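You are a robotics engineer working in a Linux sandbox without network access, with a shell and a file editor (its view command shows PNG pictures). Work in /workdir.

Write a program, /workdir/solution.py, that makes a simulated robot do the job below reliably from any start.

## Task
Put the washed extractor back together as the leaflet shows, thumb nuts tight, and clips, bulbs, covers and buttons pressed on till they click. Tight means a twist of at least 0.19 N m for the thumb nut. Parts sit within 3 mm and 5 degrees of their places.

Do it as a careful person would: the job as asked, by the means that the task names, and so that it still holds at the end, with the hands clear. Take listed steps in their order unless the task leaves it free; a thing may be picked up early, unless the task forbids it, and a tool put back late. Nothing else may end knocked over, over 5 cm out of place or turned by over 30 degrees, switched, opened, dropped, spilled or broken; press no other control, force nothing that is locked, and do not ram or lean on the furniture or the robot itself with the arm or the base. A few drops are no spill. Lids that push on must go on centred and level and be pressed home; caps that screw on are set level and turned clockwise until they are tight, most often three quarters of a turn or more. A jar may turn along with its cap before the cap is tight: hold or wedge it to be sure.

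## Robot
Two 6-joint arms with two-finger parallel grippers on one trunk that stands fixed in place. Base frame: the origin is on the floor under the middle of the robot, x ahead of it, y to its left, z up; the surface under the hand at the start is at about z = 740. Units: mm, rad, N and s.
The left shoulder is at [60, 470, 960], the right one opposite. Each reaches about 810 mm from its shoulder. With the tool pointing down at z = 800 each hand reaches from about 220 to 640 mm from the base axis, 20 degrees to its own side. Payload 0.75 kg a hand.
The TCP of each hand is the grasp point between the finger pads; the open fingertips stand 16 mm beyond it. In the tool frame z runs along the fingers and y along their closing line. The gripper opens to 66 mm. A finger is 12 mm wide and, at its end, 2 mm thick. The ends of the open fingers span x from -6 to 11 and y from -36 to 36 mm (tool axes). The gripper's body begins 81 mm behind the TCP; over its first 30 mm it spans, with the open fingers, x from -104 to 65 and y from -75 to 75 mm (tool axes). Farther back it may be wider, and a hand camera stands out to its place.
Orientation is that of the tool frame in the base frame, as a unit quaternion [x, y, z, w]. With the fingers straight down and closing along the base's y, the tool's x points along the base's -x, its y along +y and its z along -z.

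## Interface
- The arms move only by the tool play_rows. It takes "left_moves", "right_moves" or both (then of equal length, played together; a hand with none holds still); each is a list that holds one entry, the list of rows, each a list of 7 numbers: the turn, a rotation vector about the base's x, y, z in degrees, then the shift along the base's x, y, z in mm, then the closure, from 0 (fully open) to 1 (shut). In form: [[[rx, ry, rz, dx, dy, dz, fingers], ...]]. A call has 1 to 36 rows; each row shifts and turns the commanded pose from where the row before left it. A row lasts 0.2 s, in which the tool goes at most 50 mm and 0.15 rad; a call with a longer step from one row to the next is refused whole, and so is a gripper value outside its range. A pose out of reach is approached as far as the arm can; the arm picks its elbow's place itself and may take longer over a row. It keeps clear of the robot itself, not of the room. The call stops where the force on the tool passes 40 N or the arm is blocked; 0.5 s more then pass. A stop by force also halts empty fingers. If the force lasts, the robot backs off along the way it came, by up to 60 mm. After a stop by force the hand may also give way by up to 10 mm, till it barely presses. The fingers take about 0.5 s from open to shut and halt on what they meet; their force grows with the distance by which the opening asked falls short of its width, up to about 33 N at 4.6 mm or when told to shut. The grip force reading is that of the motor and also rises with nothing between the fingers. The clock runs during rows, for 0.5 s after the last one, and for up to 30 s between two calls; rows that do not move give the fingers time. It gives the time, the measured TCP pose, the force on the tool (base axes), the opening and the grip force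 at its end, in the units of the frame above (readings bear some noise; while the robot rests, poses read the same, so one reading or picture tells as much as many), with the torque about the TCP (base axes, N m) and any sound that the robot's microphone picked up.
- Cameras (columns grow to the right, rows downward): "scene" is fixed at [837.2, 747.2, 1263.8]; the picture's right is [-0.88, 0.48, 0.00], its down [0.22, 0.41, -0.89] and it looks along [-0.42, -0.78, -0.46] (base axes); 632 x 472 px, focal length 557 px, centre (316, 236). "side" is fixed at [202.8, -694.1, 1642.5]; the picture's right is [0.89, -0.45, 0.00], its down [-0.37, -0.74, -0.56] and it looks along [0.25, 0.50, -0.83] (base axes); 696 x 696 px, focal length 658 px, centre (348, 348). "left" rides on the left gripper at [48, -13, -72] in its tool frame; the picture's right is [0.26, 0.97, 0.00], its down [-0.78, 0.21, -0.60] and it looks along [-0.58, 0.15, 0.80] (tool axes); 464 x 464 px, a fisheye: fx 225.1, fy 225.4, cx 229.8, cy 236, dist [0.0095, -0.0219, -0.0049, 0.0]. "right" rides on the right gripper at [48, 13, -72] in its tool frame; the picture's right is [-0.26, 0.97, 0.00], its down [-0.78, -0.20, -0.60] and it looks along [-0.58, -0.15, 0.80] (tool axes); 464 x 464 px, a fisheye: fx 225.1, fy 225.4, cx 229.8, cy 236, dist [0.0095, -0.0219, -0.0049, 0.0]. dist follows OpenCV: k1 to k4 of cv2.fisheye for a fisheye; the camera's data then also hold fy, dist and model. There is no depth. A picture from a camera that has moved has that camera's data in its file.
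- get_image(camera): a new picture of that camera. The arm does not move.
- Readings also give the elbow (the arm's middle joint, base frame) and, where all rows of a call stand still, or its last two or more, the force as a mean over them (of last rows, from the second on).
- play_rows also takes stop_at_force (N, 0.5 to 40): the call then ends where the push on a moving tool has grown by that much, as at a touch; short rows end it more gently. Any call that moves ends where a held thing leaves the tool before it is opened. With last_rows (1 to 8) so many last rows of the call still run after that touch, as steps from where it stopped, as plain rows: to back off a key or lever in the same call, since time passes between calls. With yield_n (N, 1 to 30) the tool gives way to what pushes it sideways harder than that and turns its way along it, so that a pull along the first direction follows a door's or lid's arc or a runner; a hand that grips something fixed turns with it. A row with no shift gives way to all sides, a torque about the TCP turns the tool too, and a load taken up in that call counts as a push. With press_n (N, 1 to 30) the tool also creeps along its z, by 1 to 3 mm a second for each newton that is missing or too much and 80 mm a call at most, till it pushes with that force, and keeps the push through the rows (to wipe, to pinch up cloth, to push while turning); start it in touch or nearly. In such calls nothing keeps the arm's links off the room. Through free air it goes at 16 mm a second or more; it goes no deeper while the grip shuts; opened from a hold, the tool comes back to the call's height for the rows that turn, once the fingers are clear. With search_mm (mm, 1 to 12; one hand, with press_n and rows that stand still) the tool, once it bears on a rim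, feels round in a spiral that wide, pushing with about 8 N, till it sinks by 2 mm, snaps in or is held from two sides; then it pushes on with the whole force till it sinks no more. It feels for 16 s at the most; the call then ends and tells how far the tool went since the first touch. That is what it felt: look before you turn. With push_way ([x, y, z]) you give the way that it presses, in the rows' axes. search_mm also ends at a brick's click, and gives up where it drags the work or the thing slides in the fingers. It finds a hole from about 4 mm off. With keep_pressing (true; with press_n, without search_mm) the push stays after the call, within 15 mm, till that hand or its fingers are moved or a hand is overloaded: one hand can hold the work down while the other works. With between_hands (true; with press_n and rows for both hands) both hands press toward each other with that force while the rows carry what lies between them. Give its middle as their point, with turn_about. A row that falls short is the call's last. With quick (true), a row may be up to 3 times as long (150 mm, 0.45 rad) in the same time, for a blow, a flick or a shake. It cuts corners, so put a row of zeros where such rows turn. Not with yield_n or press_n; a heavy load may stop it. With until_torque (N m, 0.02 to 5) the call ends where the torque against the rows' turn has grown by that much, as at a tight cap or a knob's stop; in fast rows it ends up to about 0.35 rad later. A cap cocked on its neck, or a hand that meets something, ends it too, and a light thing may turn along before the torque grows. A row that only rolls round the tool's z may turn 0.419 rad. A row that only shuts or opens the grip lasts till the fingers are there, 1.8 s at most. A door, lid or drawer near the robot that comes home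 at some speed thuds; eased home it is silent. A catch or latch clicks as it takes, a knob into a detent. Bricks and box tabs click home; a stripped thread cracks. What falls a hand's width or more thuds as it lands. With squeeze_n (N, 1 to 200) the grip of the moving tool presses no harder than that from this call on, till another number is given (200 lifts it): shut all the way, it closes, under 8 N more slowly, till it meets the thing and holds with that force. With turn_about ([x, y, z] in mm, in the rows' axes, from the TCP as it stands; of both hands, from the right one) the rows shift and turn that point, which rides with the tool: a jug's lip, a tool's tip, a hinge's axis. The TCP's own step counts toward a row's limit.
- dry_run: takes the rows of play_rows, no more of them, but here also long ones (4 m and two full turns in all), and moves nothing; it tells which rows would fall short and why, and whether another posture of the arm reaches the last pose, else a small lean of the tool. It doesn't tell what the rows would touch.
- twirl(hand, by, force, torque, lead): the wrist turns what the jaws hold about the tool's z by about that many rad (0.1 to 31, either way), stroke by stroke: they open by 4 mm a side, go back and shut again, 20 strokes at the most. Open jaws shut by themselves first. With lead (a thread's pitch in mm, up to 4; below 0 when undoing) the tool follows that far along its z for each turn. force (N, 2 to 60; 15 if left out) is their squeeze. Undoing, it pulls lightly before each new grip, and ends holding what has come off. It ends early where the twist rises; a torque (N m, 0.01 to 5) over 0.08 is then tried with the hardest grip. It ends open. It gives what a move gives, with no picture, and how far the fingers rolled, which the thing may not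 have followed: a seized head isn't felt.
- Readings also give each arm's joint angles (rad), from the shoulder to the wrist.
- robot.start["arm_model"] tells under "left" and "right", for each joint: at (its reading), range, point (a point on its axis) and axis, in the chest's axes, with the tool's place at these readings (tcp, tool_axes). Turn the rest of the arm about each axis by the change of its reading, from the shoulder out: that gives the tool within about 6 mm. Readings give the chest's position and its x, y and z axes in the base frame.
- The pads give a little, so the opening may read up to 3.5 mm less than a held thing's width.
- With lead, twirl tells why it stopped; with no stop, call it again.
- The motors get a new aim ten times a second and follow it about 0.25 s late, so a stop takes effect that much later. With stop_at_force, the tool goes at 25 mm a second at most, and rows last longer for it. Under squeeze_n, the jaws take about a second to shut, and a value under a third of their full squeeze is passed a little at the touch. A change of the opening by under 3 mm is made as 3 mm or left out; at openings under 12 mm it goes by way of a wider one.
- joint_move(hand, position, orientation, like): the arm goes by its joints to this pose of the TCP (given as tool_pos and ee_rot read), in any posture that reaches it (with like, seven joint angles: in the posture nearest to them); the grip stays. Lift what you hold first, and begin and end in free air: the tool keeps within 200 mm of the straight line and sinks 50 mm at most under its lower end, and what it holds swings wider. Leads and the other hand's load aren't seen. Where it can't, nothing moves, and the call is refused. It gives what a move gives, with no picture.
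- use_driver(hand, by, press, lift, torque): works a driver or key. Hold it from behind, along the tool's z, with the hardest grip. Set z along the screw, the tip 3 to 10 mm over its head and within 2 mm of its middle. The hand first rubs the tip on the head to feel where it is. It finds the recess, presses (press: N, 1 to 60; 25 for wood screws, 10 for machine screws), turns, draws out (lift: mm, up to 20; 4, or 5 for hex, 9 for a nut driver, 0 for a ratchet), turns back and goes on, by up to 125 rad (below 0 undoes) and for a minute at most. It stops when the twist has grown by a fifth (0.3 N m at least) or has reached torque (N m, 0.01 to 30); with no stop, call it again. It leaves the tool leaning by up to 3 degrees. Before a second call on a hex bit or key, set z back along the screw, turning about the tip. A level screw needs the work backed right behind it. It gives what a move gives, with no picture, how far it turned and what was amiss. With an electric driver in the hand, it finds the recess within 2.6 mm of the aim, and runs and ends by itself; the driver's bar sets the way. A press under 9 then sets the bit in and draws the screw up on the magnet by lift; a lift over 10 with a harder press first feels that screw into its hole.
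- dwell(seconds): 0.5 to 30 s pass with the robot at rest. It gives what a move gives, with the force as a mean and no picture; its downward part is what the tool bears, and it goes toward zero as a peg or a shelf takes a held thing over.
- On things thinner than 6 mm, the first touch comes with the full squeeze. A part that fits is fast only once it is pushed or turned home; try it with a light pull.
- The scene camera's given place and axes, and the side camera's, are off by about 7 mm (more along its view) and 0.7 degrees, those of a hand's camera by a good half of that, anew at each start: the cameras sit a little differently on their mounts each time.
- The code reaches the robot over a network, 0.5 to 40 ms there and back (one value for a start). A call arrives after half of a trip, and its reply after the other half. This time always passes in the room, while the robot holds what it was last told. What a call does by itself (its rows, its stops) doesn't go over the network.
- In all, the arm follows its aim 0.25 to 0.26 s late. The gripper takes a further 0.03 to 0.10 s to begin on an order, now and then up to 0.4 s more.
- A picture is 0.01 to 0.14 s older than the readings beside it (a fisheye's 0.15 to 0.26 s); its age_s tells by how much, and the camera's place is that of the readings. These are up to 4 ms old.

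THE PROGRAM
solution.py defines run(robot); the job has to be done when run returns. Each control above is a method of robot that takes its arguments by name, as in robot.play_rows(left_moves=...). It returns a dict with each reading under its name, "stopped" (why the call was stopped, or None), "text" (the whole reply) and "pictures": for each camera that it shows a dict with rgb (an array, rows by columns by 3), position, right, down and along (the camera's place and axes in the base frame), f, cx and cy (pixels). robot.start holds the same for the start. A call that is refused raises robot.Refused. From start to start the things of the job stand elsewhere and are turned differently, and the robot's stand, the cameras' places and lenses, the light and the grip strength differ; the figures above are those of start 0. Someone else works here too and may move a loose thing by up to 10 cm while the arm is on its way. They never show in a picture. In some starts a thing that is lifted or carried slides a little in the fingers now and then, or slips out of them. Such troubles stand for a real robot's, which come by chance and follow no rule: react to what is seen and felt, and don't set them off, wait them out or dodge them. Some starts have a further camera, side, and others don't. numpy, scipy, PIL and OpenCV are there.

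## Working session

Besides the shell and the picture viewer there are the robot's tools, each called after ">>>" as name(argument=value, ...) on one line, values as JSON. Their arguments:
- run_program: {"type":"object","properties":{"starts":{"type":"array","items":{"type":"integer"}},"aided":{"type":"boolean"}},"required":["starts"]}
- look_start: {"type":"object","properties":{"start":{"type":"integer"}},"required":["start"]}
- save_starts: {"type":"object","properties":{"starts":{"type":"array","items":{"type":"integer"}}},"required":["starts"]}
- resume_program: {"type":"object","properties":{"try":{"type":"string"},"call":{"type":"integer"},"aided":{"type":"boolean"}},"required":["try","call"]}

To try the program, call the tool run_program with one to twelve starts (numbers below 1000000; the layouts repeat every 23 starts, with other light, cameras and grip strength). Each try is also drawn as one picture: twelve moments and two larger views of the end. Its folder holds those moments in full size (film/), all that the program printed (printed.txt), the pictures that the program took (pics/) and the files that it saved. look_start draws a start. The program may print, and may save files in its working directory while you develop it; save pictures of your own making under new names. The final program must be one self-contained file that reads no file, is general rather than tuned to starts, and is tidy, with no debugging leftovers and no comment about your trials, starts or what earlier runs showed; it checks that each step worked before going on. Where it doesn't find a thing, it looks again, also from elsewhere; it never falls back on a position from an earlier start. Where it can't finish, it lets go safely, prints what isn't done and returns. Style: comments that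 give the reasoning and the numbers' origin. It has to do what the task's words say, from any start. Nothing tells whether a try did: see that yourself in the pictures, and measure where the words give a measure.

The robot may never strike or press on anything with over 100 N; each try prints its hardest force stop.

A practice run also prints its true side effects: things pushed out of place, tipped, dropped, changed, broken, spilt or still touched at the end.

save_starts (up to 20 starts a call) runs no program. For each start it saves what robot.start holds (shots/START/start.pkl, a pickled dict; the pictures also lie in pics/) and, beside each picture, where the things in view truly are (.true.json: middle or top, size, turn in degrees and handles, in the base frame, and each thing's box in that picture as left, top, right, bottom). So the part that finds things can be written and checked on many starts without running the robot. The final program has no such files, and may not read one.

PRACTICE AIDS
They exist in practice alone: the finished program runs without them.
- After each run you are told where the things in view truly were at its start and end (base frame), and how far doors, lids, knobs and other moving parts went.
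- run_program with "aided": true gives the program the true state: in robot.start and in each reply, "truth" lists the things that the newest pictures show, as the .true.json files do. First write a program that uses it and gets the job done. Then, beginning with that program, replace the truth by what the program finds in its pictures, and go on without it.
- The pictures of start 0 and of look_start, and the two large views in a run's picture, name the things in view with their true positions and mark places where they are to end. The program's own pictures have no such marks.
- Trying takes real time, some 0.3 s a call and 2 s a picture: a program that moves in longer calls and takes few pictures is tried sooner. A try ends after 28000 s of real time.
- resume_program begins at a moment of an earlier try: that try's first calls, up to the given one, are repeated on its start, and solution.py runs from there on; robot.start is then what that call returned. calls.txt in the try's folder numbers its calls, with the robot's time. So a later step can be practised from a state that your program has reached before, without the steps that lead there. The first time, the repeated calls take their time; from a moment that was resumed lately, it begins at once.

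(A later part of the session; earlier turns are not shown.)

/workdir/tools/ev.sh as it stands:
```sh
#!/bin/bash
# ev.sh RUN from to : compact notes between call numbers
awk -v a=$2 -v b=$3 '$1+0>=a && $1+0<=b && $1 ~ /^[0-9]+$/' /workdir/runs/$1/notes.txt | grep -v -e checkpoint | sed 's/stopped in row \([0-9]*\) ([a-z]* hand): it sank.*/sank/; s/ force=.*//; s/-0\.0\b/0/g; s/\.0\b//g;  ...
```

```bash
cd /workdir && cat src/77_fallen.py src/35_parts.py
```

```text
# ----------------------------------------------------------------------------------------------
# Parts that have fallen: they may lie on the body or in it, on their side, or lean on something
# ----------------------------------------------------------------------------------------------

# Where a part looks as `resemblance` asks, and what of it hides that.
PATCHES = {GREASE: ([Box(35.5, 50.5, 3, 5)], GREASE.solids[1:]), GUARD: (GUARD.solids[:1] + GUARD.solids[2:], GUARD.solids[1:2]), BULB: (BULB.toned, BULB.plain)}
RIPPLED = {GUARD: (GUARD, GREASE, CHARCOAL, IMPELLER), GREASE: (GUARD, GREASE, IMPELLER)}  # what looks like their bars or mesh


def resemblance(picture, kind):
    """For each pixel, from -1 to 1: whether it looks like the part. A grey part is told by its
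    mesh or its bars, which a closing and an opening wipe out, while they leave plain edges alone."""
    colour = (np.exp(picture.logs) - 15).clip(1) / picture.cast
    dark = (2.5 * (2.1 - colour.mean(2) / picture.black)).clip(-1, 1)
    if kind in RIPPLED:
        size, least = (7, 0.09) if kind is GREASE else (13, 0.17)
        light, (disc, wider) = np.log(picture.raw.mean(2, dtype=np.float32) + 15), (cv2.getStructuringElement(cv2.MORPH_ELLIPSE, (n, n)) for n in (size, size + 4))
        ripple = cv2.morphologyEx(light, cv2.MORPH_CLOSE, disc) - cv2.morphologyEx(light, cv2.MORPH_OPEN, disc)
        ripple = cv2.morphologyEx(cv2.blur(ripple, (3, 3)), cv2.MORPH_OPEN, wider)
        return np.minimum(3 * np.log(ripple / least + 1e-6), 1 if kind is GUARD else -dark).clip(-1, 1)
    if kind is CHARCOAL:
        return cv2.morphologyEx(dark, cv2.MORPH_CLOSE, np.ones((5, 5)))  # its mesh has light threads
    off = np.linalg.norm(300 * colour / colour.sum(2, keepdims=True) - kind.colour, axis=2) / (7 + 0.2 * norm(kind.colour - 100))
    return np.minimum(dark, 4 - off).clip(-1) if kind.tone is DARK else (2 * (1.7 - off)).clip(-1, 1)


def lookalikes(scene, kind):
    """The known things that could be taken for the part."""
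    marks = [Cylinder(14, -1, 1, *place) for colour, place in DISCS.items() if BUTTONS[colour].tone is kind.tone]
    marks += [Cylinder(18, 0, 9, *place) for place in SOCKETS if kind.tone is DARK or kind is GUARD]
    stands = [(STAND, pose(p=spot)) for spot in scene.ground.stands if kind.tone is DARK]
    return [(marks, scene.body), *stands] + [(other.solids, T) for other, T in scene.parts() if other.tone is kind.tone or other in RIPPLED.get(kind, ())]


class Relief:
    """How high all that is known reaches, over each spot of the table."""
    STEP, CORNER, CEILING = 2.0, np.array([180, -800]), TABLE + 300

    def __init__(self, scene):
        grid, obstacles = level_grid(self.CORNER, (900, 800), self.CEILING, self.STEP), scene.obstacles()
        P = grid.reshape(-1, 3)
        top = np.full(len(P), TABLE)
        for T in scene.ground.trays:
            top[TRAY.beside(apply(inverse(T), P)) < 0] += TRAY_FLOOR
        for (solids, hollows, back), low, high in zip(obstacles.things, obstacles.low, obstacles.high):
            near = np.flatnonzero(((P > low - 1) & (P < high + 1))[:, :2].all(1))
            own = apply(back, P[near])
            fall = np.min([np.where(np.less(*ends), ends[0], np.inf) for ends in (passage(s, own, 0 * own - back[:3, 2]) for s in solids)], 0)
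            for hollow in hollows:
                fall = np.where(hollow.beside(own) < 0, np.maximum(fall, own[:, 2] - hollow.low), fall)
            top[near] = np.maximum(top[near], self.CEILING - fall)
        self.top = top.reshape(grid.shape[:2])

    def at(self, P):
        column, row = np.moveaxis(np.round((P[..., :2] - self.CORNER) / self.STEP).astype(int), -1, 0)
        return self.top[row.clip(0, self.top.shape[0] - 1), column.clip(0, self.top.shape[1] - 1)]

    def met_by(self, eye, rays):
        """Where rays from the eye come down."""
        P = eye + rays * (TABLE - eye[2]) / rays[:, 2:]
        for z in np.arange(TABLE + 1, TABLE + 110, 1.5):
            higher = eye + rays * (z - eye[2]) / rays[:, 2:]
            under = self.at(higher) > z
            P[under] = higher[under]
        return P


class Traces:
    """Every other pixel of a picture: where its ray comes down, and how it votes on whether it
    shows the part. What can't be told from the part has no vote."""

    def __init__(self, picture, kind, scene, relief):
        uv = np.stack(np.meshgrid(*(np.arange(0, n, 2) for n in picture.raw.shape[1::-1])), -1)
        self.eye, rays = picture.pose[:3, 3], picture.ray(uv) @ picture.pose[:3, :3].T
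        counts = (picture.free[::2, ::2] > 0) & (rays[..., 2] < -0.45)
        self.ends = self.eye + 200 * rays
        self.ends[counts] = P = relief.met_by(self.eye, rays[counts])
        on_table = (P[:, 0] > scene.ground.front - 25) & (relief.at(P) < TABLE + 100) & picture.unhidden(P + 3 * rays[counts], [(LEAFLET, scene.leaflet)])
        doubtful = np.zeros(counts.shape, np.uint8)
        doubtful[counts] = ~picture.unhidden(P + 30 * rays[counts], lookalikes(scene, kind))
        counts[counts] = on_table
        self.votes = counts * resemblance(picture, kind)[::2, ::2]
        self.votes[(cv2.dilate(doubtful, np.ones((5, 5))) > 0) & (self.votes > 0)] = 0
        self.areas = (2 / picture.focal[0] * np.linalg.norm(self.ends - self.eye, axis=2)) ** 2  # of each, square to its ray

    def blots(self, kind):
        """The middles of the patches that may be the part, the likeliest first."""
        size = 3 if kind.radius < 25 else 5
        count, labels = cv2.connectedComponents(cv2.morphologyEx((self.votes > 0.3).astype(np.uint8), cv2.MORPH_OPEN, np.ones((size, size))))
        shares = np.bincount(labels.ravel(), self.areas.ravel(), count) / (2.2 * kind.radius ** 2)
        likely = sorted((i for i in range(1, count) if 0.2 < shares[i] < 6), key=lambda i: abs(np.log(shares[i])))
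        return [np.median(self.ends[labels == i], 0) for i in likely]

    def near(self, place, span):
        """Some hundred rays that pass a place: their ends, the eye, and their votes by the area they stand for."""
        rays = self.ends - self.eye
        passing = np.linalg.norm(np.cross(place - self.eye, rays), axis=2) < span * np.linalg.norm(rays, axis=2)
        every = int(np.sqrt(passing.sum() / 700)) + 1
        chosen = (passing & (self.votes != 0))[::every, ::every]
        ends, votes = self.ends[::every, ::every][chosen], self.votes[::every, ::every][chosen]
        return ends, 0 * ends + self.eye, votes * every ** 2 * self.areas[passing].mean() if passing.any() else votes


def match_outline(kind, traces, relief, place, base):
    """The resting pose near a place, leaning from a base turn, that covers most of the votes for
    the part and fewest of those against it, and its worth. Found by breeding from the best of a
    crowd; each of the crowd is a shift and a turn, with the height counted from where it would rest."""
    random, span = np.random.default_rng(0), kind.radius
    ends, eyes, votes = (np.concatenate(x) for x in zip(*(some.near(place, 1.5 * span + 12) for some in traces)))
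    patch, blank = PATCHES.get(kind, (kind.solids, []))
    points = (np.vstack([footprint(kind), kind.rims[kind.rims[:, 2] > 0, :3][::4]]) * [0.94, 0.94, 1] - kind.height / 2 * UP) @ base.T

    def poses(crowd):
        R = (Rotation.from_rotvec(crowd[:, 3:] * [1, 1, 0]) * Rotation.from_rotvec(crowd[:, 3:] * UP)).as_matrix()
        middle, P = place * [1, 1, 0] + crowd[:, :3], points @ R.transpose(0, 2, 1)
        middle[:, 2] += (relief.at(P + middle[:, None]) - P[..., 2]).max(1)
        return R @ base, middle

    def scores(crowd):
        R, middle = poses(crowd)
        P, E = (((X - middle[:, None]) @ R + kind.height / 2 * UP).reshape(-1, 3) for X in (ends, eyes))
        covered = (hidden(patch, P, E) & ~hidden(blank, P, E)).reshape(len(crowd), -1)
        toppling = middle[:, 2] - poses(crowd * [1, 1, 1, 0, 0, 1])[1][:, 2]  # level, it would lie so much lower
        unlikely = 0.01 * toppling.clip(0) + 0.06 * np.hypot(*crowd[:, 3:5].T) + 0.003 * crowd[:, 2] ** 2
        return covered @ votes / (2.2 * span ** 2 * len(traces)) - unlikely

    spread = np.array([0.35 * span + 4, 0.35 * span + 4, 2, 0.3, 0.3, 0.6])
    crowd = random.normal(0, spread, (700, 6)) * [1, 1, 1, 1, 1, 4]
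    worth = scores(crowd)
    for share in np.geomspace(0.6, 0.03, 22):
        kept = np.argsort(-worth)[:int(12 + 50 * share)]
        young = crowd[random.choice(kept, 120)] + share * random.normal(0, spread, (120, 6))
        young = young[np.hypot(*young[:, 3:5].T) < 48 * DEG]
        crowd, worth = np.vstack([crowd[kept], young]), np.r_[worth[kept], scores(young)]
    best = crowd[[worth.argmax()]]
    level = best * [1, 1, 0, 0, 0, 1]
    if span * np.hypot(*best[0, 3:5]) < 3 and abs(poses(level)[1] - poses(best)[1]).max() < 4:  # too little to tell
        best = level
    (R,), (middle,) = poses(best)
    return pose(R, middle - kind.height / 2 * R[:, 2]), worth.max()


def fallen_part(kind, pictures, traces, scene, relief, place):
    """The part near a place, by its outline in all the pictures and its edges in the last two; or None."""
    for T in (scene.body @ seat.at(seat.rest) for seats in STEPS for seat in seats if seat.kind is kind):  # in a well, the outline tells little
        fits = (fit_resting(picture, kind, T, scene.things(), leeway=3) for picture in pictures[-2:])
        if norm(T[:2, 3] - place[:2]) < kind.radius and all(seen.merit > 0.7 and coincide(seen.pose, T) for seen in fits):
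            return Sighting(kind, T, 1.0)
    bases = [np.eye(3)] + [rot_y(np.pi / 2)] * (kind in (BULB, NUT))
    T, worth = max((match_outline(kind, traces, relief, place, base) for base in bases), key=lambda found: found[1])
    turns = (0, 180) if is_lying(T) else range(0, 180, 9) if kind is GUARD else (-5, 0, 5)
    seen = max((fit_resting(picture, kind, T, scene.things(), 4.5, turns, leeway=3) for picture in pictures[-2:]), key=lambda s: s.merit)
    note(None, pictures[-1], "fallen", (kind, seen.pose), worth=worth, merit=seen.merit, at=seen.middle, lean=lean_of(seen.pose) / DEG)
    return seen if worth > 0.25 and seen.merit > 0.45 else None


# ----------------------------------------------------------------------------------------------
# The loose parts. Sizes are measured in the hand cameras' pictures; a part's origin is the middle
# of its foot.
# ----------------------------------------------------------------------------------------------

TRAY_FLOOR = 4.0
# Tones: mixes of red, green and blue in which a part is lighter than what lies round it. Those
# that sum to zero are blind to shadows.
YELLOWISH, REDDISH, GREENISH, BLUISH, TEAL = (1, 0, -1), (1, -1, 0), (-0.5, 1, -0.5), (0, -1, 1), (-1, 0.5, 0.5)
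DARK, LIGHT, GREYISH = (-0.33, -0.33, -0.33), (1, 0, 0), (1, -0.5, 0)


class Kind:
    """solids: its shape; marks: edges on its upper side; face: points where it has its colour
    (red, green and blue in shares of 300); contrast: its tone against the table or a tray, in
    log units; period: the turn after which it looks the same, 0 if it is round."""

    def __init__(self, name, solids, marks, face, colour, tone, contrast, period=0.0, plain=()):
        self.name, self.solids, self.marks, self.face = name, [*solids, *plain], marks, face[:, :3]
        self.colour, self.tone, self.contrast, self.period = np.array(colour), tone, contrast, period
        self.toned, self.plain = solids, plain  # the plain solids have another colour
        self.rims = np.vstack([s.rim(z) for s in self.solids for z in (s.low, s.high)])
        self.height, self.radius = self.rims[:, 2].max(), np.hypot(*self.rims[:, :2].T).max()

    def edges(self, picture, things=(), toned=True):
        """For a Fit: the outline, in the part's tone or in any change of colour, and the marks."""
        def in_view(T):
            eye = apply(inverse(T), picture.pose[:3, 3])
            groups = [(outline(self.toned, self.plain, eye), self.tone if toned else None)]
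            groups += [(outline(self.plain, self.toned, eye), None)] if self.plain else []
            groups += [(marks[marks[:, 2] < eye[2] - 15], tone) for marks, tone in self.marks]
            return [(E[picture.unhidden(apply(T, E[:, :3]), things)], tone) for E, tone in groups if len(E)]

        return in_view

    def evidence(self, picture, edges, T, shifts):
        """For each shift of the part at T: how many of its edge samples show their contrast, and
        how many are in view."""
        shown = count = np.zeros(len(shifts))
        for samples, tone in edges(T):
            strength, free = picture.strengths(T, samples, shifts, tone, self.contrast)
            shown, count = shown + (free * strength).sum(1), count + free.sum(1)
        return shown, count

    def locate(self, picture, edges, guesses, shifts, fit, odds=None):
        """The best fit from the places where the edges show best; edge fitting alone would catch
        on a mesh or a tray's rim. `fit` refines a pose; `odds` tells how much support an unlikely
        one has to have beyond the others."""
        def score(T, shifts=np.zeros((1, 3))):
            shown, count = self.evidence(picture, edges, T, shifts)
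            return shown - (0.35 + (odds(T) if odds else 0)) * count

        scores = [score(T, shifts) for T in guesses]
        fits = [fit(shifted(guesses[i], shifts[scores[i].argmax()])) for i in np.argsort([-s.max() for s in scores])[:3]]
        return max(fits, key=lambda f: score(f.pose)[0] + 0.5 * f.support * f.count)

    def clearness(self, picture, edges, fit):
        """From 0 to 1: how well a fit's edges lie on those of the picture, and show their
        contrast. A mesh frays a third of them."""
        shown, count = self.evidence(picture, edges, fit.pose, np.zeros((1, 3)))
        frayed = any(tone is MESH for _, tone in self.marks)
        return float(min(1, fit.support * min(1, shown[0] / max(0.85 * count[0], 1)) * (1.45 if frayed else 1)))

    def likeness(self, picture, T, things=()):
        """From 0 to 1: how well the colour fits."""
        spots = apply(T, self.face)
        spots = spots[picture.sees(spots, things)]
        if len(spots) < 3:
            return 0.0
        colour = np.median(picture.sample(picture.raw, picture.pixels(spots)), 0) / picture.cast + 1e-3
        if norm(self.colour - 100) < 10 and (colour.mean() < 2.2 * picture.black) != (self.tone is DARK):
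            return 0.0  # black parts are up to 1.7 times as light as the fingers, grey ones 2.8 times or more
        allowed = 7 + 0.2 * norm(self.colour - 100)
        return float(np.exp(-0.5 * (norm(300 * colour / colour.sum() - self.colour) / allowed) ** 2))


def button(name, colour, tone, contrast):
    return Kind(name + " button", [Cylinder(10, 0, 18)], [(circle(0, 0, 18, 10), None)], circle(0, 0, 18, 4), colour, tone, contrast)


EARS = [(0, -65), (0, 65)]
SPOKES = np.vstack([line(rot_z(a) @ (20, side, 3), rot_z(a) @ (50, side, 3)) for a in np.arange(8) * 45 * DEG for side in (-1.3, 1.3)])
IMPELLER = Kind("impeller", [Cylinder(50, 0, 28)], [(np.vstack([circle(0, 0, 28, 41, 5), circle(0, 0, 18, 11), circle(0, 0, 18, 3.2)]), None)],
                circle(0, 0, 28, 45), (63, 93, 143), BLUISH, 0.3)
GUARD = Kind("guard", [Cylinder(57, 0, 3), Cylinder(10, 3, 20)] + [Cylinder(11, 0, 3, *e) for e in EARS],
             [(np.vstack([circle(0, 0, 20, 10)] + [circle(*e, 3, 3.4) for e in EARS]), None)], circle(0, 0, 20, 5), (101, 100, 99), REDDISH, 0.12, np.pi)
CHARCOAL = Kind("charcoal filter", [Box(34, 55, 0, 8), Box(4, 19.5, 8, 23)], [(rectangle(0, 0, 8, 29.3, 50.5), MESH)], rectangle(0, 0, 8, 22, 42), (97, 98, 105), DARK, 0.7, np.pi)
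GREASE = Kind("grease filter", [Box(40, 55, 0, 5), Box(4, 22, 5, 22)], [(rectangle(0, 0, 5, 34.7, 49.9), MESH)], rectangle(0, 0, 5, 26, 42), (97, 99, 104), GREYISH, 0.15, np.pi)
CUP = Kind("grease cup", [Box(30.2, 17.1, 27, 30.5, corner=6.5), Box(28.3, 16.7, 0, 27, corner=6.5)],
           [(hole(Box(27.4, 14.1, 0, 0, corner=2.5).rim(31.8)), LIGHT)], rectangle(0, 0, 30, 27, 14), (150, 100, 50), YELLOWISH, 0.6, np.pi)
NUT = Kind("thumb nut", [Cylinder(12.4, 3.5, 15), Cylinder(7.5, 0, 3.5)], [(hole(circle(0, 0, 15, 3.15)), LIGHT), (circle(0, 0, 15, 12.4), None)], circle(0, 0, 15, 7.5), (134, 112, 54), YELLOWISH, 0.6)
CLIP = Kind("clip", [Cylinder(14.5, 0, 2.5), Cylinder(7.8, 2.5, 19)], [], circle(0, 0, 19, 4), (97, 98, 105), DARK, 0.6)
BULB = Kind("bulb", [Cylinder(8.1, 9.4, 24.3), Cylinder(6.7, 24.3, 26.6), Cylinder(5.2, 26.6, 28.8)], [(circle(0, 0, 28.8, 5), None)],
            np.vstack([circle(0, 0, z, 3) for z in (15, 21)]), (122, 112, 66), YELLOWISH, 0.4, plain=[Cylinder(6.1, 0, 9.4)])
COVER = Kind("lamp cover", [Cylinder(21.5, 0, 35)], [(circle(0, 0, 35, 21.5), None)], circle(0, 0, 35, 12), (96, 100, 104), LIGHT, 0.25)
BUTTONS = {"red": button("red", (182, 61, 57), REDDISH, 0.7), "green": button("green", (82, 141, 77), GREENISH, 0.35),
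           "yellow": button("yellow", (145, 123, 33), YELLOWISH, 0.9)}
PALE = (GUARD, GREASE, COVER, *BUTTONS.values())  # their tone doesn't tell them from the body
COUNTS = {IMPELLER: 1, GUARD: 1, CHARCOAL: 2, GREASE: 2, CUP: 1, NUT: 3, CLIP: 2, BULB: 2, COVER: 2, **{b: 1 for b in BUTTONS.values()}}


def aligned(kind, T, like):
    """Of the poses in which the part looks as at T, the one turned most nearly like another."""
    D = T[:3, :3].T @ like[:3, :3]
    spin = np.arctan2(D[1, 0] - D[0, 1], D[0, 0] + D[1, 1])
    return T @ pose(rot_z(spin - wrap(spin, kind.period) if kind.period else spin))


class Sighting:
    def __init__(self, kind, T, merit):
        self.kind, self.pose, self.merit = kind, T, merit

    @property
    def middle(self):
        return apply(self.pose, (0, 0, self.kind.height / 2))


def is_lying(T):
    return bool(abs(T[2, 2]) < 0.5)


def lying(kind, middle, yaw, floor):
    """A round part on its side, its top toward yaw; its x points down."""
    R = rot_z(yaw) @ rot_y(np.pi / 2)
    return pose(R, np.array([*middle[:2], floor + kind.radius]) - R[:, 2] * kind.height / 2)


def floor_under(picture, middle, radius):
    """The trays are teal; the table is grey."""
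    ring = circle(middle[0], middle[1], TABLE, radius + 4)[:, :3]
    colour = picture.sample(picture.raw, picture.pixels(ring[picture.sees(ring)])) / picture.cast
    return TABLE + TRAY_FLOOR * (len(colour) > 0 and np.mean(colour[:, 1] > 1.11 * colour[:, 0]) > 0.4)


class PlanView:
    """A picture laid on a level plane a little over the table, in logs of its colours."""
    STEP = 2.5

    def __init__(self, picture, height, around, span, things):
        self.grid = level_grid(around[:2] - span, around[:2] + span, TABLE + height, self.STEP)
        uv = picture.pixels(self.grid)
        self.logs = np.log(picture.sample(picture.raw, uv) / picture.cast + 15)
        self.free = picture.sample(picture.free, uv).astype(np.float32)
        for solids, T in things:
            back = inverse(T)
            self.free.flat[hidden(solids, apply(back, self.grid.reshape(-1, 3)), apply(back, picture.pose[:3, 3]))] = 0

    def blobs(self, kind, mix):
        """Places and turns at which a band just inside the part's footprint is lighter in a mix
        of the colours than a band just outside."""
        skip = 2 if kind.radius > 40 else 1
        tone, free = (self.logs @ np.array(mix, np.float32))[::skip, ::skip], self.free[::skip, ::skip].copy()
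        best, turn = np.zeros_like(tone), np.zeros_like(tone)
        for yaw, bands in footprints(kind, skip * self.STEP):
            means = []
            for band in bands:
                total, share = (cv2.filter2D(a, -1, band, borderType=cv2.BORDER_CONSTANT) for a in (tone * free, free))
                means.append(np.where(share > 0.5, total / np.maximum(share, 0.5), np.nan))
            score = np.nan_to_num(means[0] - means[1]) / kind.contrast
            best, turn = np.maximum(best, score), np.where(score > best, yaw, turn)
        peaks = np.argwhere((best > 0.45) & (best == cv2.dilate(best, np.ones((9, 9)))))
        return [(self.grid[skip * i, skip * j], turn[i, j]) for i, j in sorted(peaks, key=lambda ij: -best[tuple(ij)])[:6]]


@functools.cache
def footprints(kind, step):
    half, out = step * np.ceil((kind.radius + 9) / step), []
    window = level_grid((-half, -half), (half + 1, half + 1), 0, step)
    for yaw in np.arange(0, kind.period + 1e-3, 10 * DEG)[:18]:
        off = np.min([s.beside(window.reshape(-1, 3) @ rot_z(yaw)) for s in kind.solids], 0).reshape(window.shape[:2])
        out.append((yaw, [(band / band.sum()).astype(np.float32) for band in ((off < -1) & (off > -7), (off > 3) & (off < 9))]))
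    return out


def spread_out(span, step, first, second):
    """Shifts on a round grid in the plane of two directions."""
    a, b = np.mgrid[-span:span + 0.01:step, -span:span + 0.01:step].reshape(2, -1, 1)
    return (a * first + b * second)[np.hypot(a, b)[:, 0] <= span]


def way_up(T):
    """The normal of the plane on which a part rests."""
    return UP if is_lying(T) else T[:3, 2]


def fit_resting(picture, kind, guess, things, span=0.0, turns=(0,), leeway=1.0):
    """Fit a part that rests on a level surface, whose height is known to a millimetre or two, or
    leans on something. It may lie so many mm from the guess, turned by about one of these degrees.
    Where the part is expected, its colour gets some leeway."""
    spins, middle = kind.period > 0 or is_lying(guess), apply(guess, (0, 0, kind.height / 2))
    edges = kind.edges(picture, things, kind is not GUARD and not (kind in PALE and middle[2] > TABLE + 30))
    rise, tip = (2.0, 3 * DEG) if way_up(guess)[2] < np.cos(2.5 * DEG) else (1.2, 0.3 * DEG)

    def fit(T):
        return Fit(picture, T, edges, (4, 3, 2) if span else (7, 4, 3, 2), T, [10, 10, rise, tip, tip, (20 if spins else 0.1) * DEG], doubt=0.3)

    guesses = [turned(guess, from_rotvec(a * DEG * way_up(guess)), middle) for a in (turns if spins else (0,))]
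    best = kind.locate(picture, edges, guesses, spread_out(span, 1.5, *np.eye(3)[:2]), fit) if span else fit(guess)
    in_view = picture.sees(apply(best.pose, kind.rims[:, :3]), things).mean()
    return Sighting(kind, best.pose, kind.clearness(picture, edges, best) * min(1, leeway * kind.likeness(picture, best.pose, things)) * min(1, 1.3 * in_view))


def guard_spin(picture, T, things):
    """By how much the guard is turned about its axis against T; the pads let it spin on its round
    knob. From near by, its spokes help the ears to tell."""
    def edges(S):
        return GUARD.edges(picture, things, False)(S) + [(SPOKES[picture.unhidden(apply(S, SPOKES[:, :3]), [(GUARD.solids[1:2], S), *things])], None)]

    def fit(S):
        return Fit(picture, S, edges, (4, 3, 2, 2), S, [2, 2, 2, 2 * DEG, 2 * DEG, 3 * DEG], doubt=0.3)

    spins = [T @ pose(rot_z(a * DEG)) for a in range(-30, 31, 2)]
    return gap(T, GUARD.locate(picture, edges, spins, spread_out(3, 1, *T[:3, :2].T), fit, lambda S: 0.1 * abs(gap(T, S)[5])).pose)[5]


def fit_held(picture, kind, guess, pad, body, pushed):
    """Fit a part between the pads. It can slide there and pivot about their closing line, but
    hardly move otherwise; it is taken to have stayed as it was unless the picture says it hasn't.
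    A small part pivots only when it is pushed, and its outline tells only a wide angle."""
    things = [(BODY, body)]
    if kind is CHARCOAL:  # a dark well's rim and ledge look just like its outline
        picture = picture.without([apply(body, rectangle(*well, z, half, 57.15)[:, :3]) for well in WELLS for z, half in ((0, 42), (-7, 36))])
    edges, axes, wide = kind.edges(picture, things, kind not in PALE), picture.tool[:3, :3], kind.radius > 25

    def fit(T, slide=3.0, pivot=4.0 if wide else 1.0):
        return Fit(picture, T, edges, (4, 3, 2, 2), T, [slide, 0.7, slide, 0.7 * DEG, pivot * DEG, 1.2 * DEG], axes, doubt=0.3)

    def odds(T):
        return 5 * norm(gap(guess, T)[3:]) / kind.radius

    if kind is GUARD:
        guess = guess @ pose(rot_z(guard_spin(picture, guess, things)))
    still = fit(guess, 1.0, 2.5 if wide else 1.0)
    if still.support > 0.88:
        return still
    angles = range(-48, 49, 4) if wide else [a for a in range(-48, 49, 6) if a == 0 or pushed and abs(a) > 15]
    pivots = [turned(guess, from_rotvec(axes[:, 1] * a * DEG), pad) for a in angles]
    moved = kind.locate(picture, edges, pivots, spread_out(10.5, 1.5, axes[:, 0], axes[:, 2]), fit, odds)
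    return moved if moved.support > still.support + 0.07 + odds(moved.pose) else still


def detect(picture, kinds, around, span, things):
    """The parts of these kinds that the picture shows within a span of a place, each with a merit."""
    out, plans = [], {}
    for kind in kinds:
        height = 5 if kind.solids[0].high < 10 else 18 if kind.solids[0].high >= 28 else 10
        if height not in plans:
            plans[height] = PlanView(picture, height, around, span, things)
        mixes = [kind.tone] + [LIGHT] * (kind is GUARD)  # on the grey table it differs in lightness alone
        for middle, yaw in (blob for mix in mixes for blob in plans[height].blobs(kind, mix)):
            floor = floor_under(picture, middle, kind.radius)
            upright = pose(rot_z(yaw), [*middle[:2], floor])
            if kind is BULB:  # the blob is its glass alone
                guesses = [(lying(kind, middle, 0, floor), 6, range(0, 360, 20)), (upright, 9, (0,))]
            else:  # the cup is so tall and the guard so open that their blobs tell little
                guesses = [(upright, *{CUP: (12, range(0, 180, 12)), GUARD: (6, range(0, 180, 9))}.get(kind, (0, (0,))))]
            out += [fit_resting(picture, kind, T, things, off, turns) for T, off, turns in guesses if kind.likeness(picture, T, things) > 0.05]
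    for sighting in out:  # on its side, seen from its end, a bulb looks much as if it stood
        sighting.merit *= 0.65 if sighting.kind is BULB and not is_lying(sighting.pose) else 1
    return [s for s in out if s.merit > 0.25]
```

```bash
cd /workdir && cat dev/inject.py; bash tools/ev.sh 023_start131 60 200 | cut -c1-260
```

```text
"""dev only: lets go of some parts in mid-carry, to exercise the recovery"""
from harness import *
def inject(robot,share=0.2):
    rng=np.random.default_rng(int(abs(robot.start['left_tool_pos'][0]*1000+robot.start['right_tool_pos'][1]*77))); go=Job.go; done=set()
    def go2(job,arm,goal,load=NO_LOAD,skip=None):
        if skip is None or skip.kind in done or rng.random()>share: return go(job,arm,goal,load,skip)
        done.add(skip.kind)
        path=route(arm,arm.within_reach(goal,0),np.vstack([hand_cloud(30)[0],load]),job.scene.obstacles(skip)); k=int(rng.integers(1,min(len(path),30)+1)); play=arm.play; w=arm.width
        def play2(rows,**kw):
            rows=[list(r) for r in rows[:k+3]]
            for r in rows[k:]: r[6]=max(0,1-(w+14)/66)
            return play(rows+[[0]*6+[max(0,1-(w+14)/66)]]*2,**kw)
        arm.play=play2; arm.follow(path[:30]); del arm.play
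        arm.slack=np.zeros(6); arm.play(arm.still(5)); job.robot.get_image(camera=arm.name)
        name=skip.kind.name.split()[0 if 'filter' in skip.kind.name else -1]
        log('DROP',skip.kind.name,k,len(path),arm.pose[:3,3].round(),[(t['centre'],t.get('tilt')) for t in job.robot.truth or [] if name in t['name']])
    Job.go=go2
94 survey 18 [507. 13.] [] ['charcoal']
97 - search found=[]
104 - fallen charcoal worth=0.79 merit=1.00 at=[638.2 -259.4 762.3] lean=3.14
104 l MOVE impeller at=[397.7 403 743.4] tilts=[21 21] cost=143.55 to=seat
108 l find impeller merit=0.91 moved=[0.2 -0.8 -0.2 -0.1 0.1 0]
111 l find impeller merit=0.88 moved=[-0.1 0.3 0.6 -0.1 -0.1 0]
113 l grip off=[-0.3 -0.7 0.7 0.2 0.1 0] missed=0.71 width=20.50 want=22
117 l sight impeller held=0.88 slid=[0.8 0.2 -0.2 0.1 -0.1 -0.1] w=20.50
117 - body sup=0.99 n=171 off=[0.8 0.1 -0.3 0.1 0 -0.1]
120 l sight impeller held=0.87 slid=[0 0 -0.1 0 0 0] w=20.50
120 - body sup=0.99 n=150 off=[0.3 -0.2 -0.3 0.1 0 0]
126 l offered at=[-0.1 -1.5 2.3] bias=[0 0 0]
127 lower[0.2 -0.9 -3.6]
129 l sight impeller held=0.79 slid=[0 0 0 0.1 0 -0.1] w=20.50
129 - body sup=0.96 n=146 off=[0.1 -0.2 0 0.1 0 0.1]
130 lower[-2.3 -0.3 -8.4][1.1 1.8 -8.3][1.3 1.7 -8.5]
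133 > the left: [-1.3, 0.7, -28.1] | sank
133 l searched at=[0.6 0.6 -36.5]
135 l sight impeller held=0.70 slid=[-0.1 0.1 0.2 -0.1 1 0.2] w=20.50
135 - body sup=0.84 n=130 off=[-0.7 -0.6 0.5 -0.1 0.1 0.2]
139 - body sup=1.00 n=172 off=[0.4 0.1 0.4 0 0.1 -0.1]
139 l inspect impeller at=[0.6 0.5 -0.2] want=-36.00 sup=0.81 n=145 true=[545,10,770] y-60 t0
139 l MOVE nut at=[516.3 311.6 743.3] tilts=[27 27] cost=111.98 to=seat
142 l find nut merit=0.99 moved=[-0.7 2.3 -0.9 0 0 0]
145 l find nut merit=1.00 moved=[-0.1 0 0.5 -0.1 0 0]
148 l grip off=[1.6 -0.9 0.6 0.5 0.3 -0.3] missed=1.46 width=23.30 want=24.60
152 l sight nut held=0.91 slid=[0.1 0.2 -0.5 -0.1 0.7 0.2] w=23.30
152 - body sup=0.98 n=214 off=[0.1 0 -0.1 0 0 0]
155 l sight nut held=0.86 slid=[0.2 0 -0.4 0 0.2 0] w=23.30
155 - body sup=0.99 n=183 off=[-0.4 -0.2 0.2 0 0.1 0]
157 l offered at=[-0.3 0.1 -4.1] bias=[0 0 0]
158 lower[-0.5 0.7 -8.7][0.8 1.5 -8.9][0.7 0.9 -9.5]
161 > the left: [-0.4, -0.2, -4] | sank
161 l searched at=[1.1 0.6 -13.6]
165 - body sup=0.99 n=216 off=[0.2 -0.2 0.2 0 0 0]
165 l inspect nut at=[0.2 -0.2 0.6] want=-12.50 sup=0.99 n=96 true=[544,10,787] y120 t0
165 l SWEEP tilt=27 by=75.00 cost=91.94
169 - body sup=1.00 n=268 off=[0.4 0.5 -0.2 0.1 0 -0.2]
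169 l inspect nut at=[0.1 -0.2 0.8] want=-12.50 sup=1.00 n=96 true=[544,10,787] y120 t0
175 l stroke by=75.00 z=-12.71 before=[-0.9 -0.5 1] after=[4 0.9 -9.6] twist=0.02 F=[-9.9 5.3 5.7] w=23.40
176 l free twist=0.01 before=[-0.9 -0.5 1]
179 - body sup=0.99 n=151 off=[-0.1 0.3 -0.3 0.2 0 0]
179 l inspect nut at=[0.3 0 3.1] want=-12.71 sup=0.18 n=95 true=
185 - SETBACK why=the nut has come off its stud
188 - search found=[]
195 - fallen nut worth=0.72 merit=0.00 at=[537.5 -17.3 767] lean=0.00
```

```bash
cd /workdir && bash tools/ev.sh 023_start127 95 360 | cut -c1-230
```

```text
97 l find impeller merit=0.94 moved=[0.5 0.4 0.1 0.1 0 0]
100 l find impeller merit=0.93 moved=[0.2 0.4 0.2 0 0 0]
103 l grip off=[1.1 -0.3 0.2 0.1 0.4 0.5] missed=1.08 width=20.80 want=22
105 > heard: thud
107 DROP impeller 4 20 [449. 291. 882.] [([405, 387, 758], 0)]
107 - SETBACK why=the impeller slipped out
110 - search impeller found=[('impeller', [397, 390, 744], 0.92)]
110 l MOVE impeller at=[397.3 390.4 743.6] tilts=[26.9 27] cost=157.79 to=seat
113 l find impeller merit=0.97 moved=[1.2 -0.1 0.1 0.1 0.1 0]
116 l find impeller merit=0.93 moved=[-0.1 0.3 0.4 0 0 0]
121 l grip off=[-1.7 -1 0.5 0.6 -0.7 -0.2] missed=0.99 width=20.80 want=22
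125 l sight impeller held=0.88 slid=[1 0.1 0 -0.3 0.6 0.5] w=20.80
125 - body sup=0.97 n=160 off=[0.1 -0.3 -0.2 0 0 0]
131 l sight impeller held=0.92 slid=[0 0 0 0 0 0] w=20.80
131 - body sup=0.95 n=134 off=[0.2 -0.2 0.1 0 0 0.1]
133 l offered at=[0.2 -0.3 1.7] bias=[0 0 0]
134 lower[-0.6 0.2 -4.9]
136 l sight impeller held=0.83 slid=[0 0 0 0 0 -0.1] w=20.80
136 - body sup=0.96 n=117 off=[0 -0.3 -0.1 0.1 0 0.1]
137 lower[-0.2 1.2 -5][-0.1 -0.3 -10.2][-0.4 -0.6 -15.8][-0.1 -0.3 -25.8][-0.4 0.8 -30.5]
143 l sight impeller held=0.77 slid=[-0.1 0.1 0 0 -0.1 0] w=20.80
143 - body sup=0.93 n=117 off=[-0.3 0.1 -0.1 0.1 0 0]
147 - body sup=0.99 n=175 off=[0 0 0.1 0 0 0]
147 l inspect impeller at=[0.3 0.4 -0.1] want=-36.00 sup=0.80 n=157 true=[549,4,770] y20 t0
147 l MOVE nut at=[502.7 333.2 743.4] tilts=[27 27] cost=119.52 to=seat
150 l find nut merit=1.00 moved=[-0.4 1.1 -0.3 0 0 0]
153 l find nut merit=0.94 moved=[0 0.3 0.7 -0.1 0.1 0]
155 l grip off=[-1.1 -0.6 0.1 0.1 -0.6 0.4] missed=0.50 width=23.70 want=24.60
159 l sight nut held=0.93 slid=[-0.1 0.3 0.2 -0.1 0.4 0.1] w=23.70
159 - body sup=1.00 n=210 off=[0.1 0 -0.2 0 0 0]
164 l sight nut held=0.92 slid=[0.2 -0.1 -0.3 0.1 0.1 -0.2] w=23.70
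164 - body sup=0.98 n=166 off=[0.1 -0.2 0.1 0 0 0]
168 l offered at=[0 -0.6 -2.8] bias=[0 0 0]
169 lower[0.1 1.5 -8.5][-0.1 1.2 -11.9]
171 > the left: [2.4, -2.6, -4]
172 l searched at=[3.4 3.5 -16.6]
175 l sight nut held=0.85 slid=[1 0.1 -4.1 -0.2 -2.3 0.2] w=23.10
175 - body sup=0.94 n=124 off=[-9.5 -10.9 0.3 0.1 0 1.8]
177 > stopped in row 3 (left hand): the force on the tool passed its limit at 40 N (the readings are from after the stop)
179 l sight nut held=0.98 slid=[0.9 -0.3 -1.3 -0.3 -1.6 0.4] w=23.10
179 - body sup=0.95 n=121 off=[-4.6 -4.2 -0.1 0.1 0 0.8]
185 l offered at=[-1 -1.3 -10.7] bias=[0 0 0]
186 > the left: [3.1, -3.7, 0.5]
187 l searched at=[12.6 12.3 -12.9]
190 l sight nut held=0.75 slid=[9.4 0.4 -5.4 -0.1 2.6 0] w=19.80
190 - body sup=0.59 n=133 off=[-3 -2.1 -1.6 0.3 -0.5 -0.1]
191 > stopped in row 4 (left hand): the held thing left the tool
191 - SETBACK why=the nut slipped out
194 - search found=[]
200 - fallen nut worth=1.31 merit=0.15 at=[526.5 35.4 775.9] lean=23.29
203 - search found=[]
209 - fallen nut worth=1.30 merit=0.00 at=[522 29 776.3] lean=112.95
212 - search found=[]
215 - search found=[]
221 - fallen nut worth=0.49 merit=0.48 at=[400.8 123.7 794.2] lean=1.30
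221 r MOVE nut at=[522.5 -282.3 743.3] tilts=[27 27] cost=134.64 to=seat
225 r find nut merit=0.97 moved=[-1.1 1.6 -0.9 -0.1 0.1 0]
228 r find nut merit=0.00 moved=[-1.7 0.1 0 0 0 0]
228 - SETBACK why=the nut isn't where it was
231 - search nut found=[('thumb nut', [505, -227, 743], 0.94)]
231 r MOVE nut at=[344.7 -165.3 739.4] tilts=[27 27] cost=136.18 to=seat
234 r find nut merit=1.00 moved=[0 -0.4 -0.2 -0.1 0 0]
237 r find nut merit=1.00 moved=[0 0.3 -0.2 -0.1 0 0]
240 r grip off=[-0.3 -0.5 0.5 0.5 0.3 -0.1] missed=0.77 width=23.90 want=24.60
244 r sight nut held=0.95 slid=[0.1 -0.1 0 -0.1 0.1 0.2] w=23.90
244 - body sup=0.96 n=179 off=[-10.9 -11.6 -0.3 0 -0.1 2.5]
250 r sight nut held=0.79 slid=[0 0 -0.2 0 -0.1 0] w=23.90
250 - body sup=0.99 n=134 off=[-0.2 -0.5 -0.3 0.2 0 0.1]
256 r offered at=[-2.5 1.6 2.3] bias=[0 0 0]
257 lower[-2.4 1.6 2.3][-2 1 -0.5][-1.9 0.9 -0.5]
262 r sight nut held=0.94 slid=[-1.6 0.1 -2.9 -0.1 -0.7 0.2] w=23.40
262 - body sup=1.00 n=127 off=[0.1 -0.1 -0.4 0.2 0 0.1]
267 r sight nut held=0.90 slid=[0 0 -0.1 0 -0.2 0.1] w=23.40
267 - body sup=0.99 n=130 off=[-0.1 -0.2 -0.4 0.1 0 0]
273 r offered at=[-2.2 2 2.7] bias=[0 0 0]
274 lower[-1.8 1.4 2.9][-1.8 1.4 2.8]
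276 > the right: [-5.5, -5.7, -0.9]
277 r searched at=[9.1 -9 1.9]
279 r sight nut held=0.64 slid=[0 0.2 -2.4 0.4 -2.7 -0.5] w=23.40
279 - body sup=1.00 n=123 off=[0.2 0.1 -0.5 0.2 0 0.1]
282 r sight nut held=0.75 slid=[-0.4 -0.2 0.4 0.4 -1.6 -0.5] w=23.40
282 - body sup=0.99 n=129 off=[0.1 -0.2 -0.4 0.2 0 0.1]
285 r sight nut held=1.00 slid=[-0.4 0 0.9 -0.2 -1.8 0.2] w=23.40
285 - body sup=0.97 n=65 off=[1.6 0.6 -0.4 0 0.1 0]
289 r rest off=[-0.4 -1.1 -1 0.4 0.1 0.2] lean=[0 0 0]
291 - SETBACK why=the nut doesn't go in
291 r MOVE nut at=[345.8 -165 738.9] tilts=[-28.1 -28] cost=147.57 to=seat
294 r find nut merit=0.99 moved=[-1.2 3.1 -0.1 0 0 0]
297 r find nut merit=0.97 moved=[-0.7 -0.4 0.5 0 0.1 0]
299 r grip off=[0.3 0 0.1 -0.1 -0.2 0.1] missed=0.48 width=23.90 want=24.60
300 > stopped in row 3 (right hand): the held thing left the tool
300 - SETBACK why=the nut slipped out
303 - search found=[]
309 - fallen nut worth=1.18 merit=0.71 at=[332.7 -177 751.8] lean=90.05
309 r MOVE nut at=[338.1 -171.8 751.8] tilts=[0 0] cost=352.27 to=[374.4 -225 756.4]
312 r find nut merit=0.86 moved=[-0.2 -1 0.5 -2.3 0 0]
315 r find nut merit=0.81 moved=[-0.1 0 -0.2 0.7 0 0]
317 r grip off=[-0.3 -0.6 1 0 0.1 -0.4] missed=0.97 width=14.80 want=15.00
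321 r sight nut held=0.70 slid=[0.8 -0.1 0 0.1 0 0.7] w=14.80
324 r rest off=[-0.1 0.2 1.2 0.4 0.3 0.1] lean=[-0.1 0 -0.7]
326 r MOVE nut at=[374.3 -224.9 756.4] tilts=[-42 48] cost=331.34 to=[350 -110 740]
329 r find nut merit=0.23 moved=[0.1 5.6 1 -2.1 0.1 0]
329 - SETBACK why=the nut isn't where it was
332 - search found=[]
338 - fallen nut worth=1.07 merit=0.60 at=[388.8 -227.1 755.2] lean=89.98
338 r MOVE nut at=[394.4 -232.1 755.1] tilts=[0 0] cost=365.29 to=[379.6 -222.5 756.4]
341 r find nut merit=0.85 moved=[-0.1 0.2 19.4 179.4 12.8 0]
341 - SETBACK why=the nut has moved
341 r MOVE nut at=[379.8 -219.3 755.3] tilts=[0 0] cost=369.20 to=[379.6 -222.5 756.4]
344 r find nut merit=0.81 moved=[-0.1 0 -0.1 -0.3 -0.1 0]
347 r find nut merit=0.77 moved=[-0.2 0.4 -0.4 0.3 0 0]
350 r grip off=[-1.1 0 0.3 -0.2 -0.2 0.2] missed=0.93 width=14.80 want=15.00
352 > stopped in row 6 (right hand): the held thing left the tool
352 - SETBACK why=the nut slipped out
355 - search nut found=[('thumb nut', [377, -219, 743], 0.92)]
355 r MOVE nut at=[504.8 -226.7 743.1] tilts=[-28 -28] cost=154.50 to=seat
358 r find nut merit=1.00 moved=[-1.6 -0.1 -1.2 0 -0.1 0]
```

```bash
cd /workdir && ls runs/023_start127 | head; ls runs/023_start127/o | sed -n 1,200p | grep -E "^0?(16|17|18|19)[0-9]" ; grep -nE "^(16[5-9]|17[0-9]|18[0-9]|19[0-2])[ :]" runs/023_start127/calls.txt | cut -c1-260; cat tools/ev.sh
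```

```text
calls.txt
ck
film
film.png
log.pkl
notes.txt
o
pics
printed.txt
solution.py
0164_sight.jpg
0175_sight.jpg
0179_sight.jpg
0190_sight.jpg
0194_search.jpg
165:165 231.6 s play_rows
166:166 232.5 s play_rows
167:167 233.5 s play_rows
168:168 234.4 s play_rows
169:169 235.5 s play_rows
170:170 236.7 s play_rows
171:171 254.0 s play_rows
172:172 255.5 s play_rows
173:173 256.6 s play_rows
174:174 257.8 s dwell
175:175 257.8 s get_image
176:176 259.4 s play_rows
177:177 260.7 s play_rows
178:178 261.8 s dwell
179:179 261.8 s get_image
180:180 263.0 s play_rows
181:181 263.9 s play_rows
182:182 264.9 s play_rows
183:183 265.8 s play_rows
184:184 266.7 s play_rows
185:185 267.6 s play_rows
186:186 287.8 s play_rows
187:187 289.3 s play_rows
188:188 290.4 s play_rows
189:189 291.5 s dwell
190:190 291.6 s get_image
191:191 293.2 s play_rows
192:192 294.9 s play_rows
#!/bin/bash
# ev.sh RUN from to : compact notes between call numbers
awk -v a=$2 -v b=$3 '$1+0>=a && $1+0<=b && $1 ~ /^[0-9]+$/' /workdir/runs/$1/notes.txt | grep -v -e checkpoint | sed 's/stopped in row \([0-9]*\) ([a-z]* hand): it sank.*/sank/; s/ force=.*//; s/-0\.0\b/0/g; s/\.0\b//g; s/  */ /g; s/ thumb / /; s/ filter//' | cut -d' ' -f1,3- | awk '{ if ($3=="lower") {printf "%s", (l? "":$1" lower") substr($0,index($0,"at=")+3); l=1} else {if(l) print ""; l=0; print substr($0,1,200)} }'
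```

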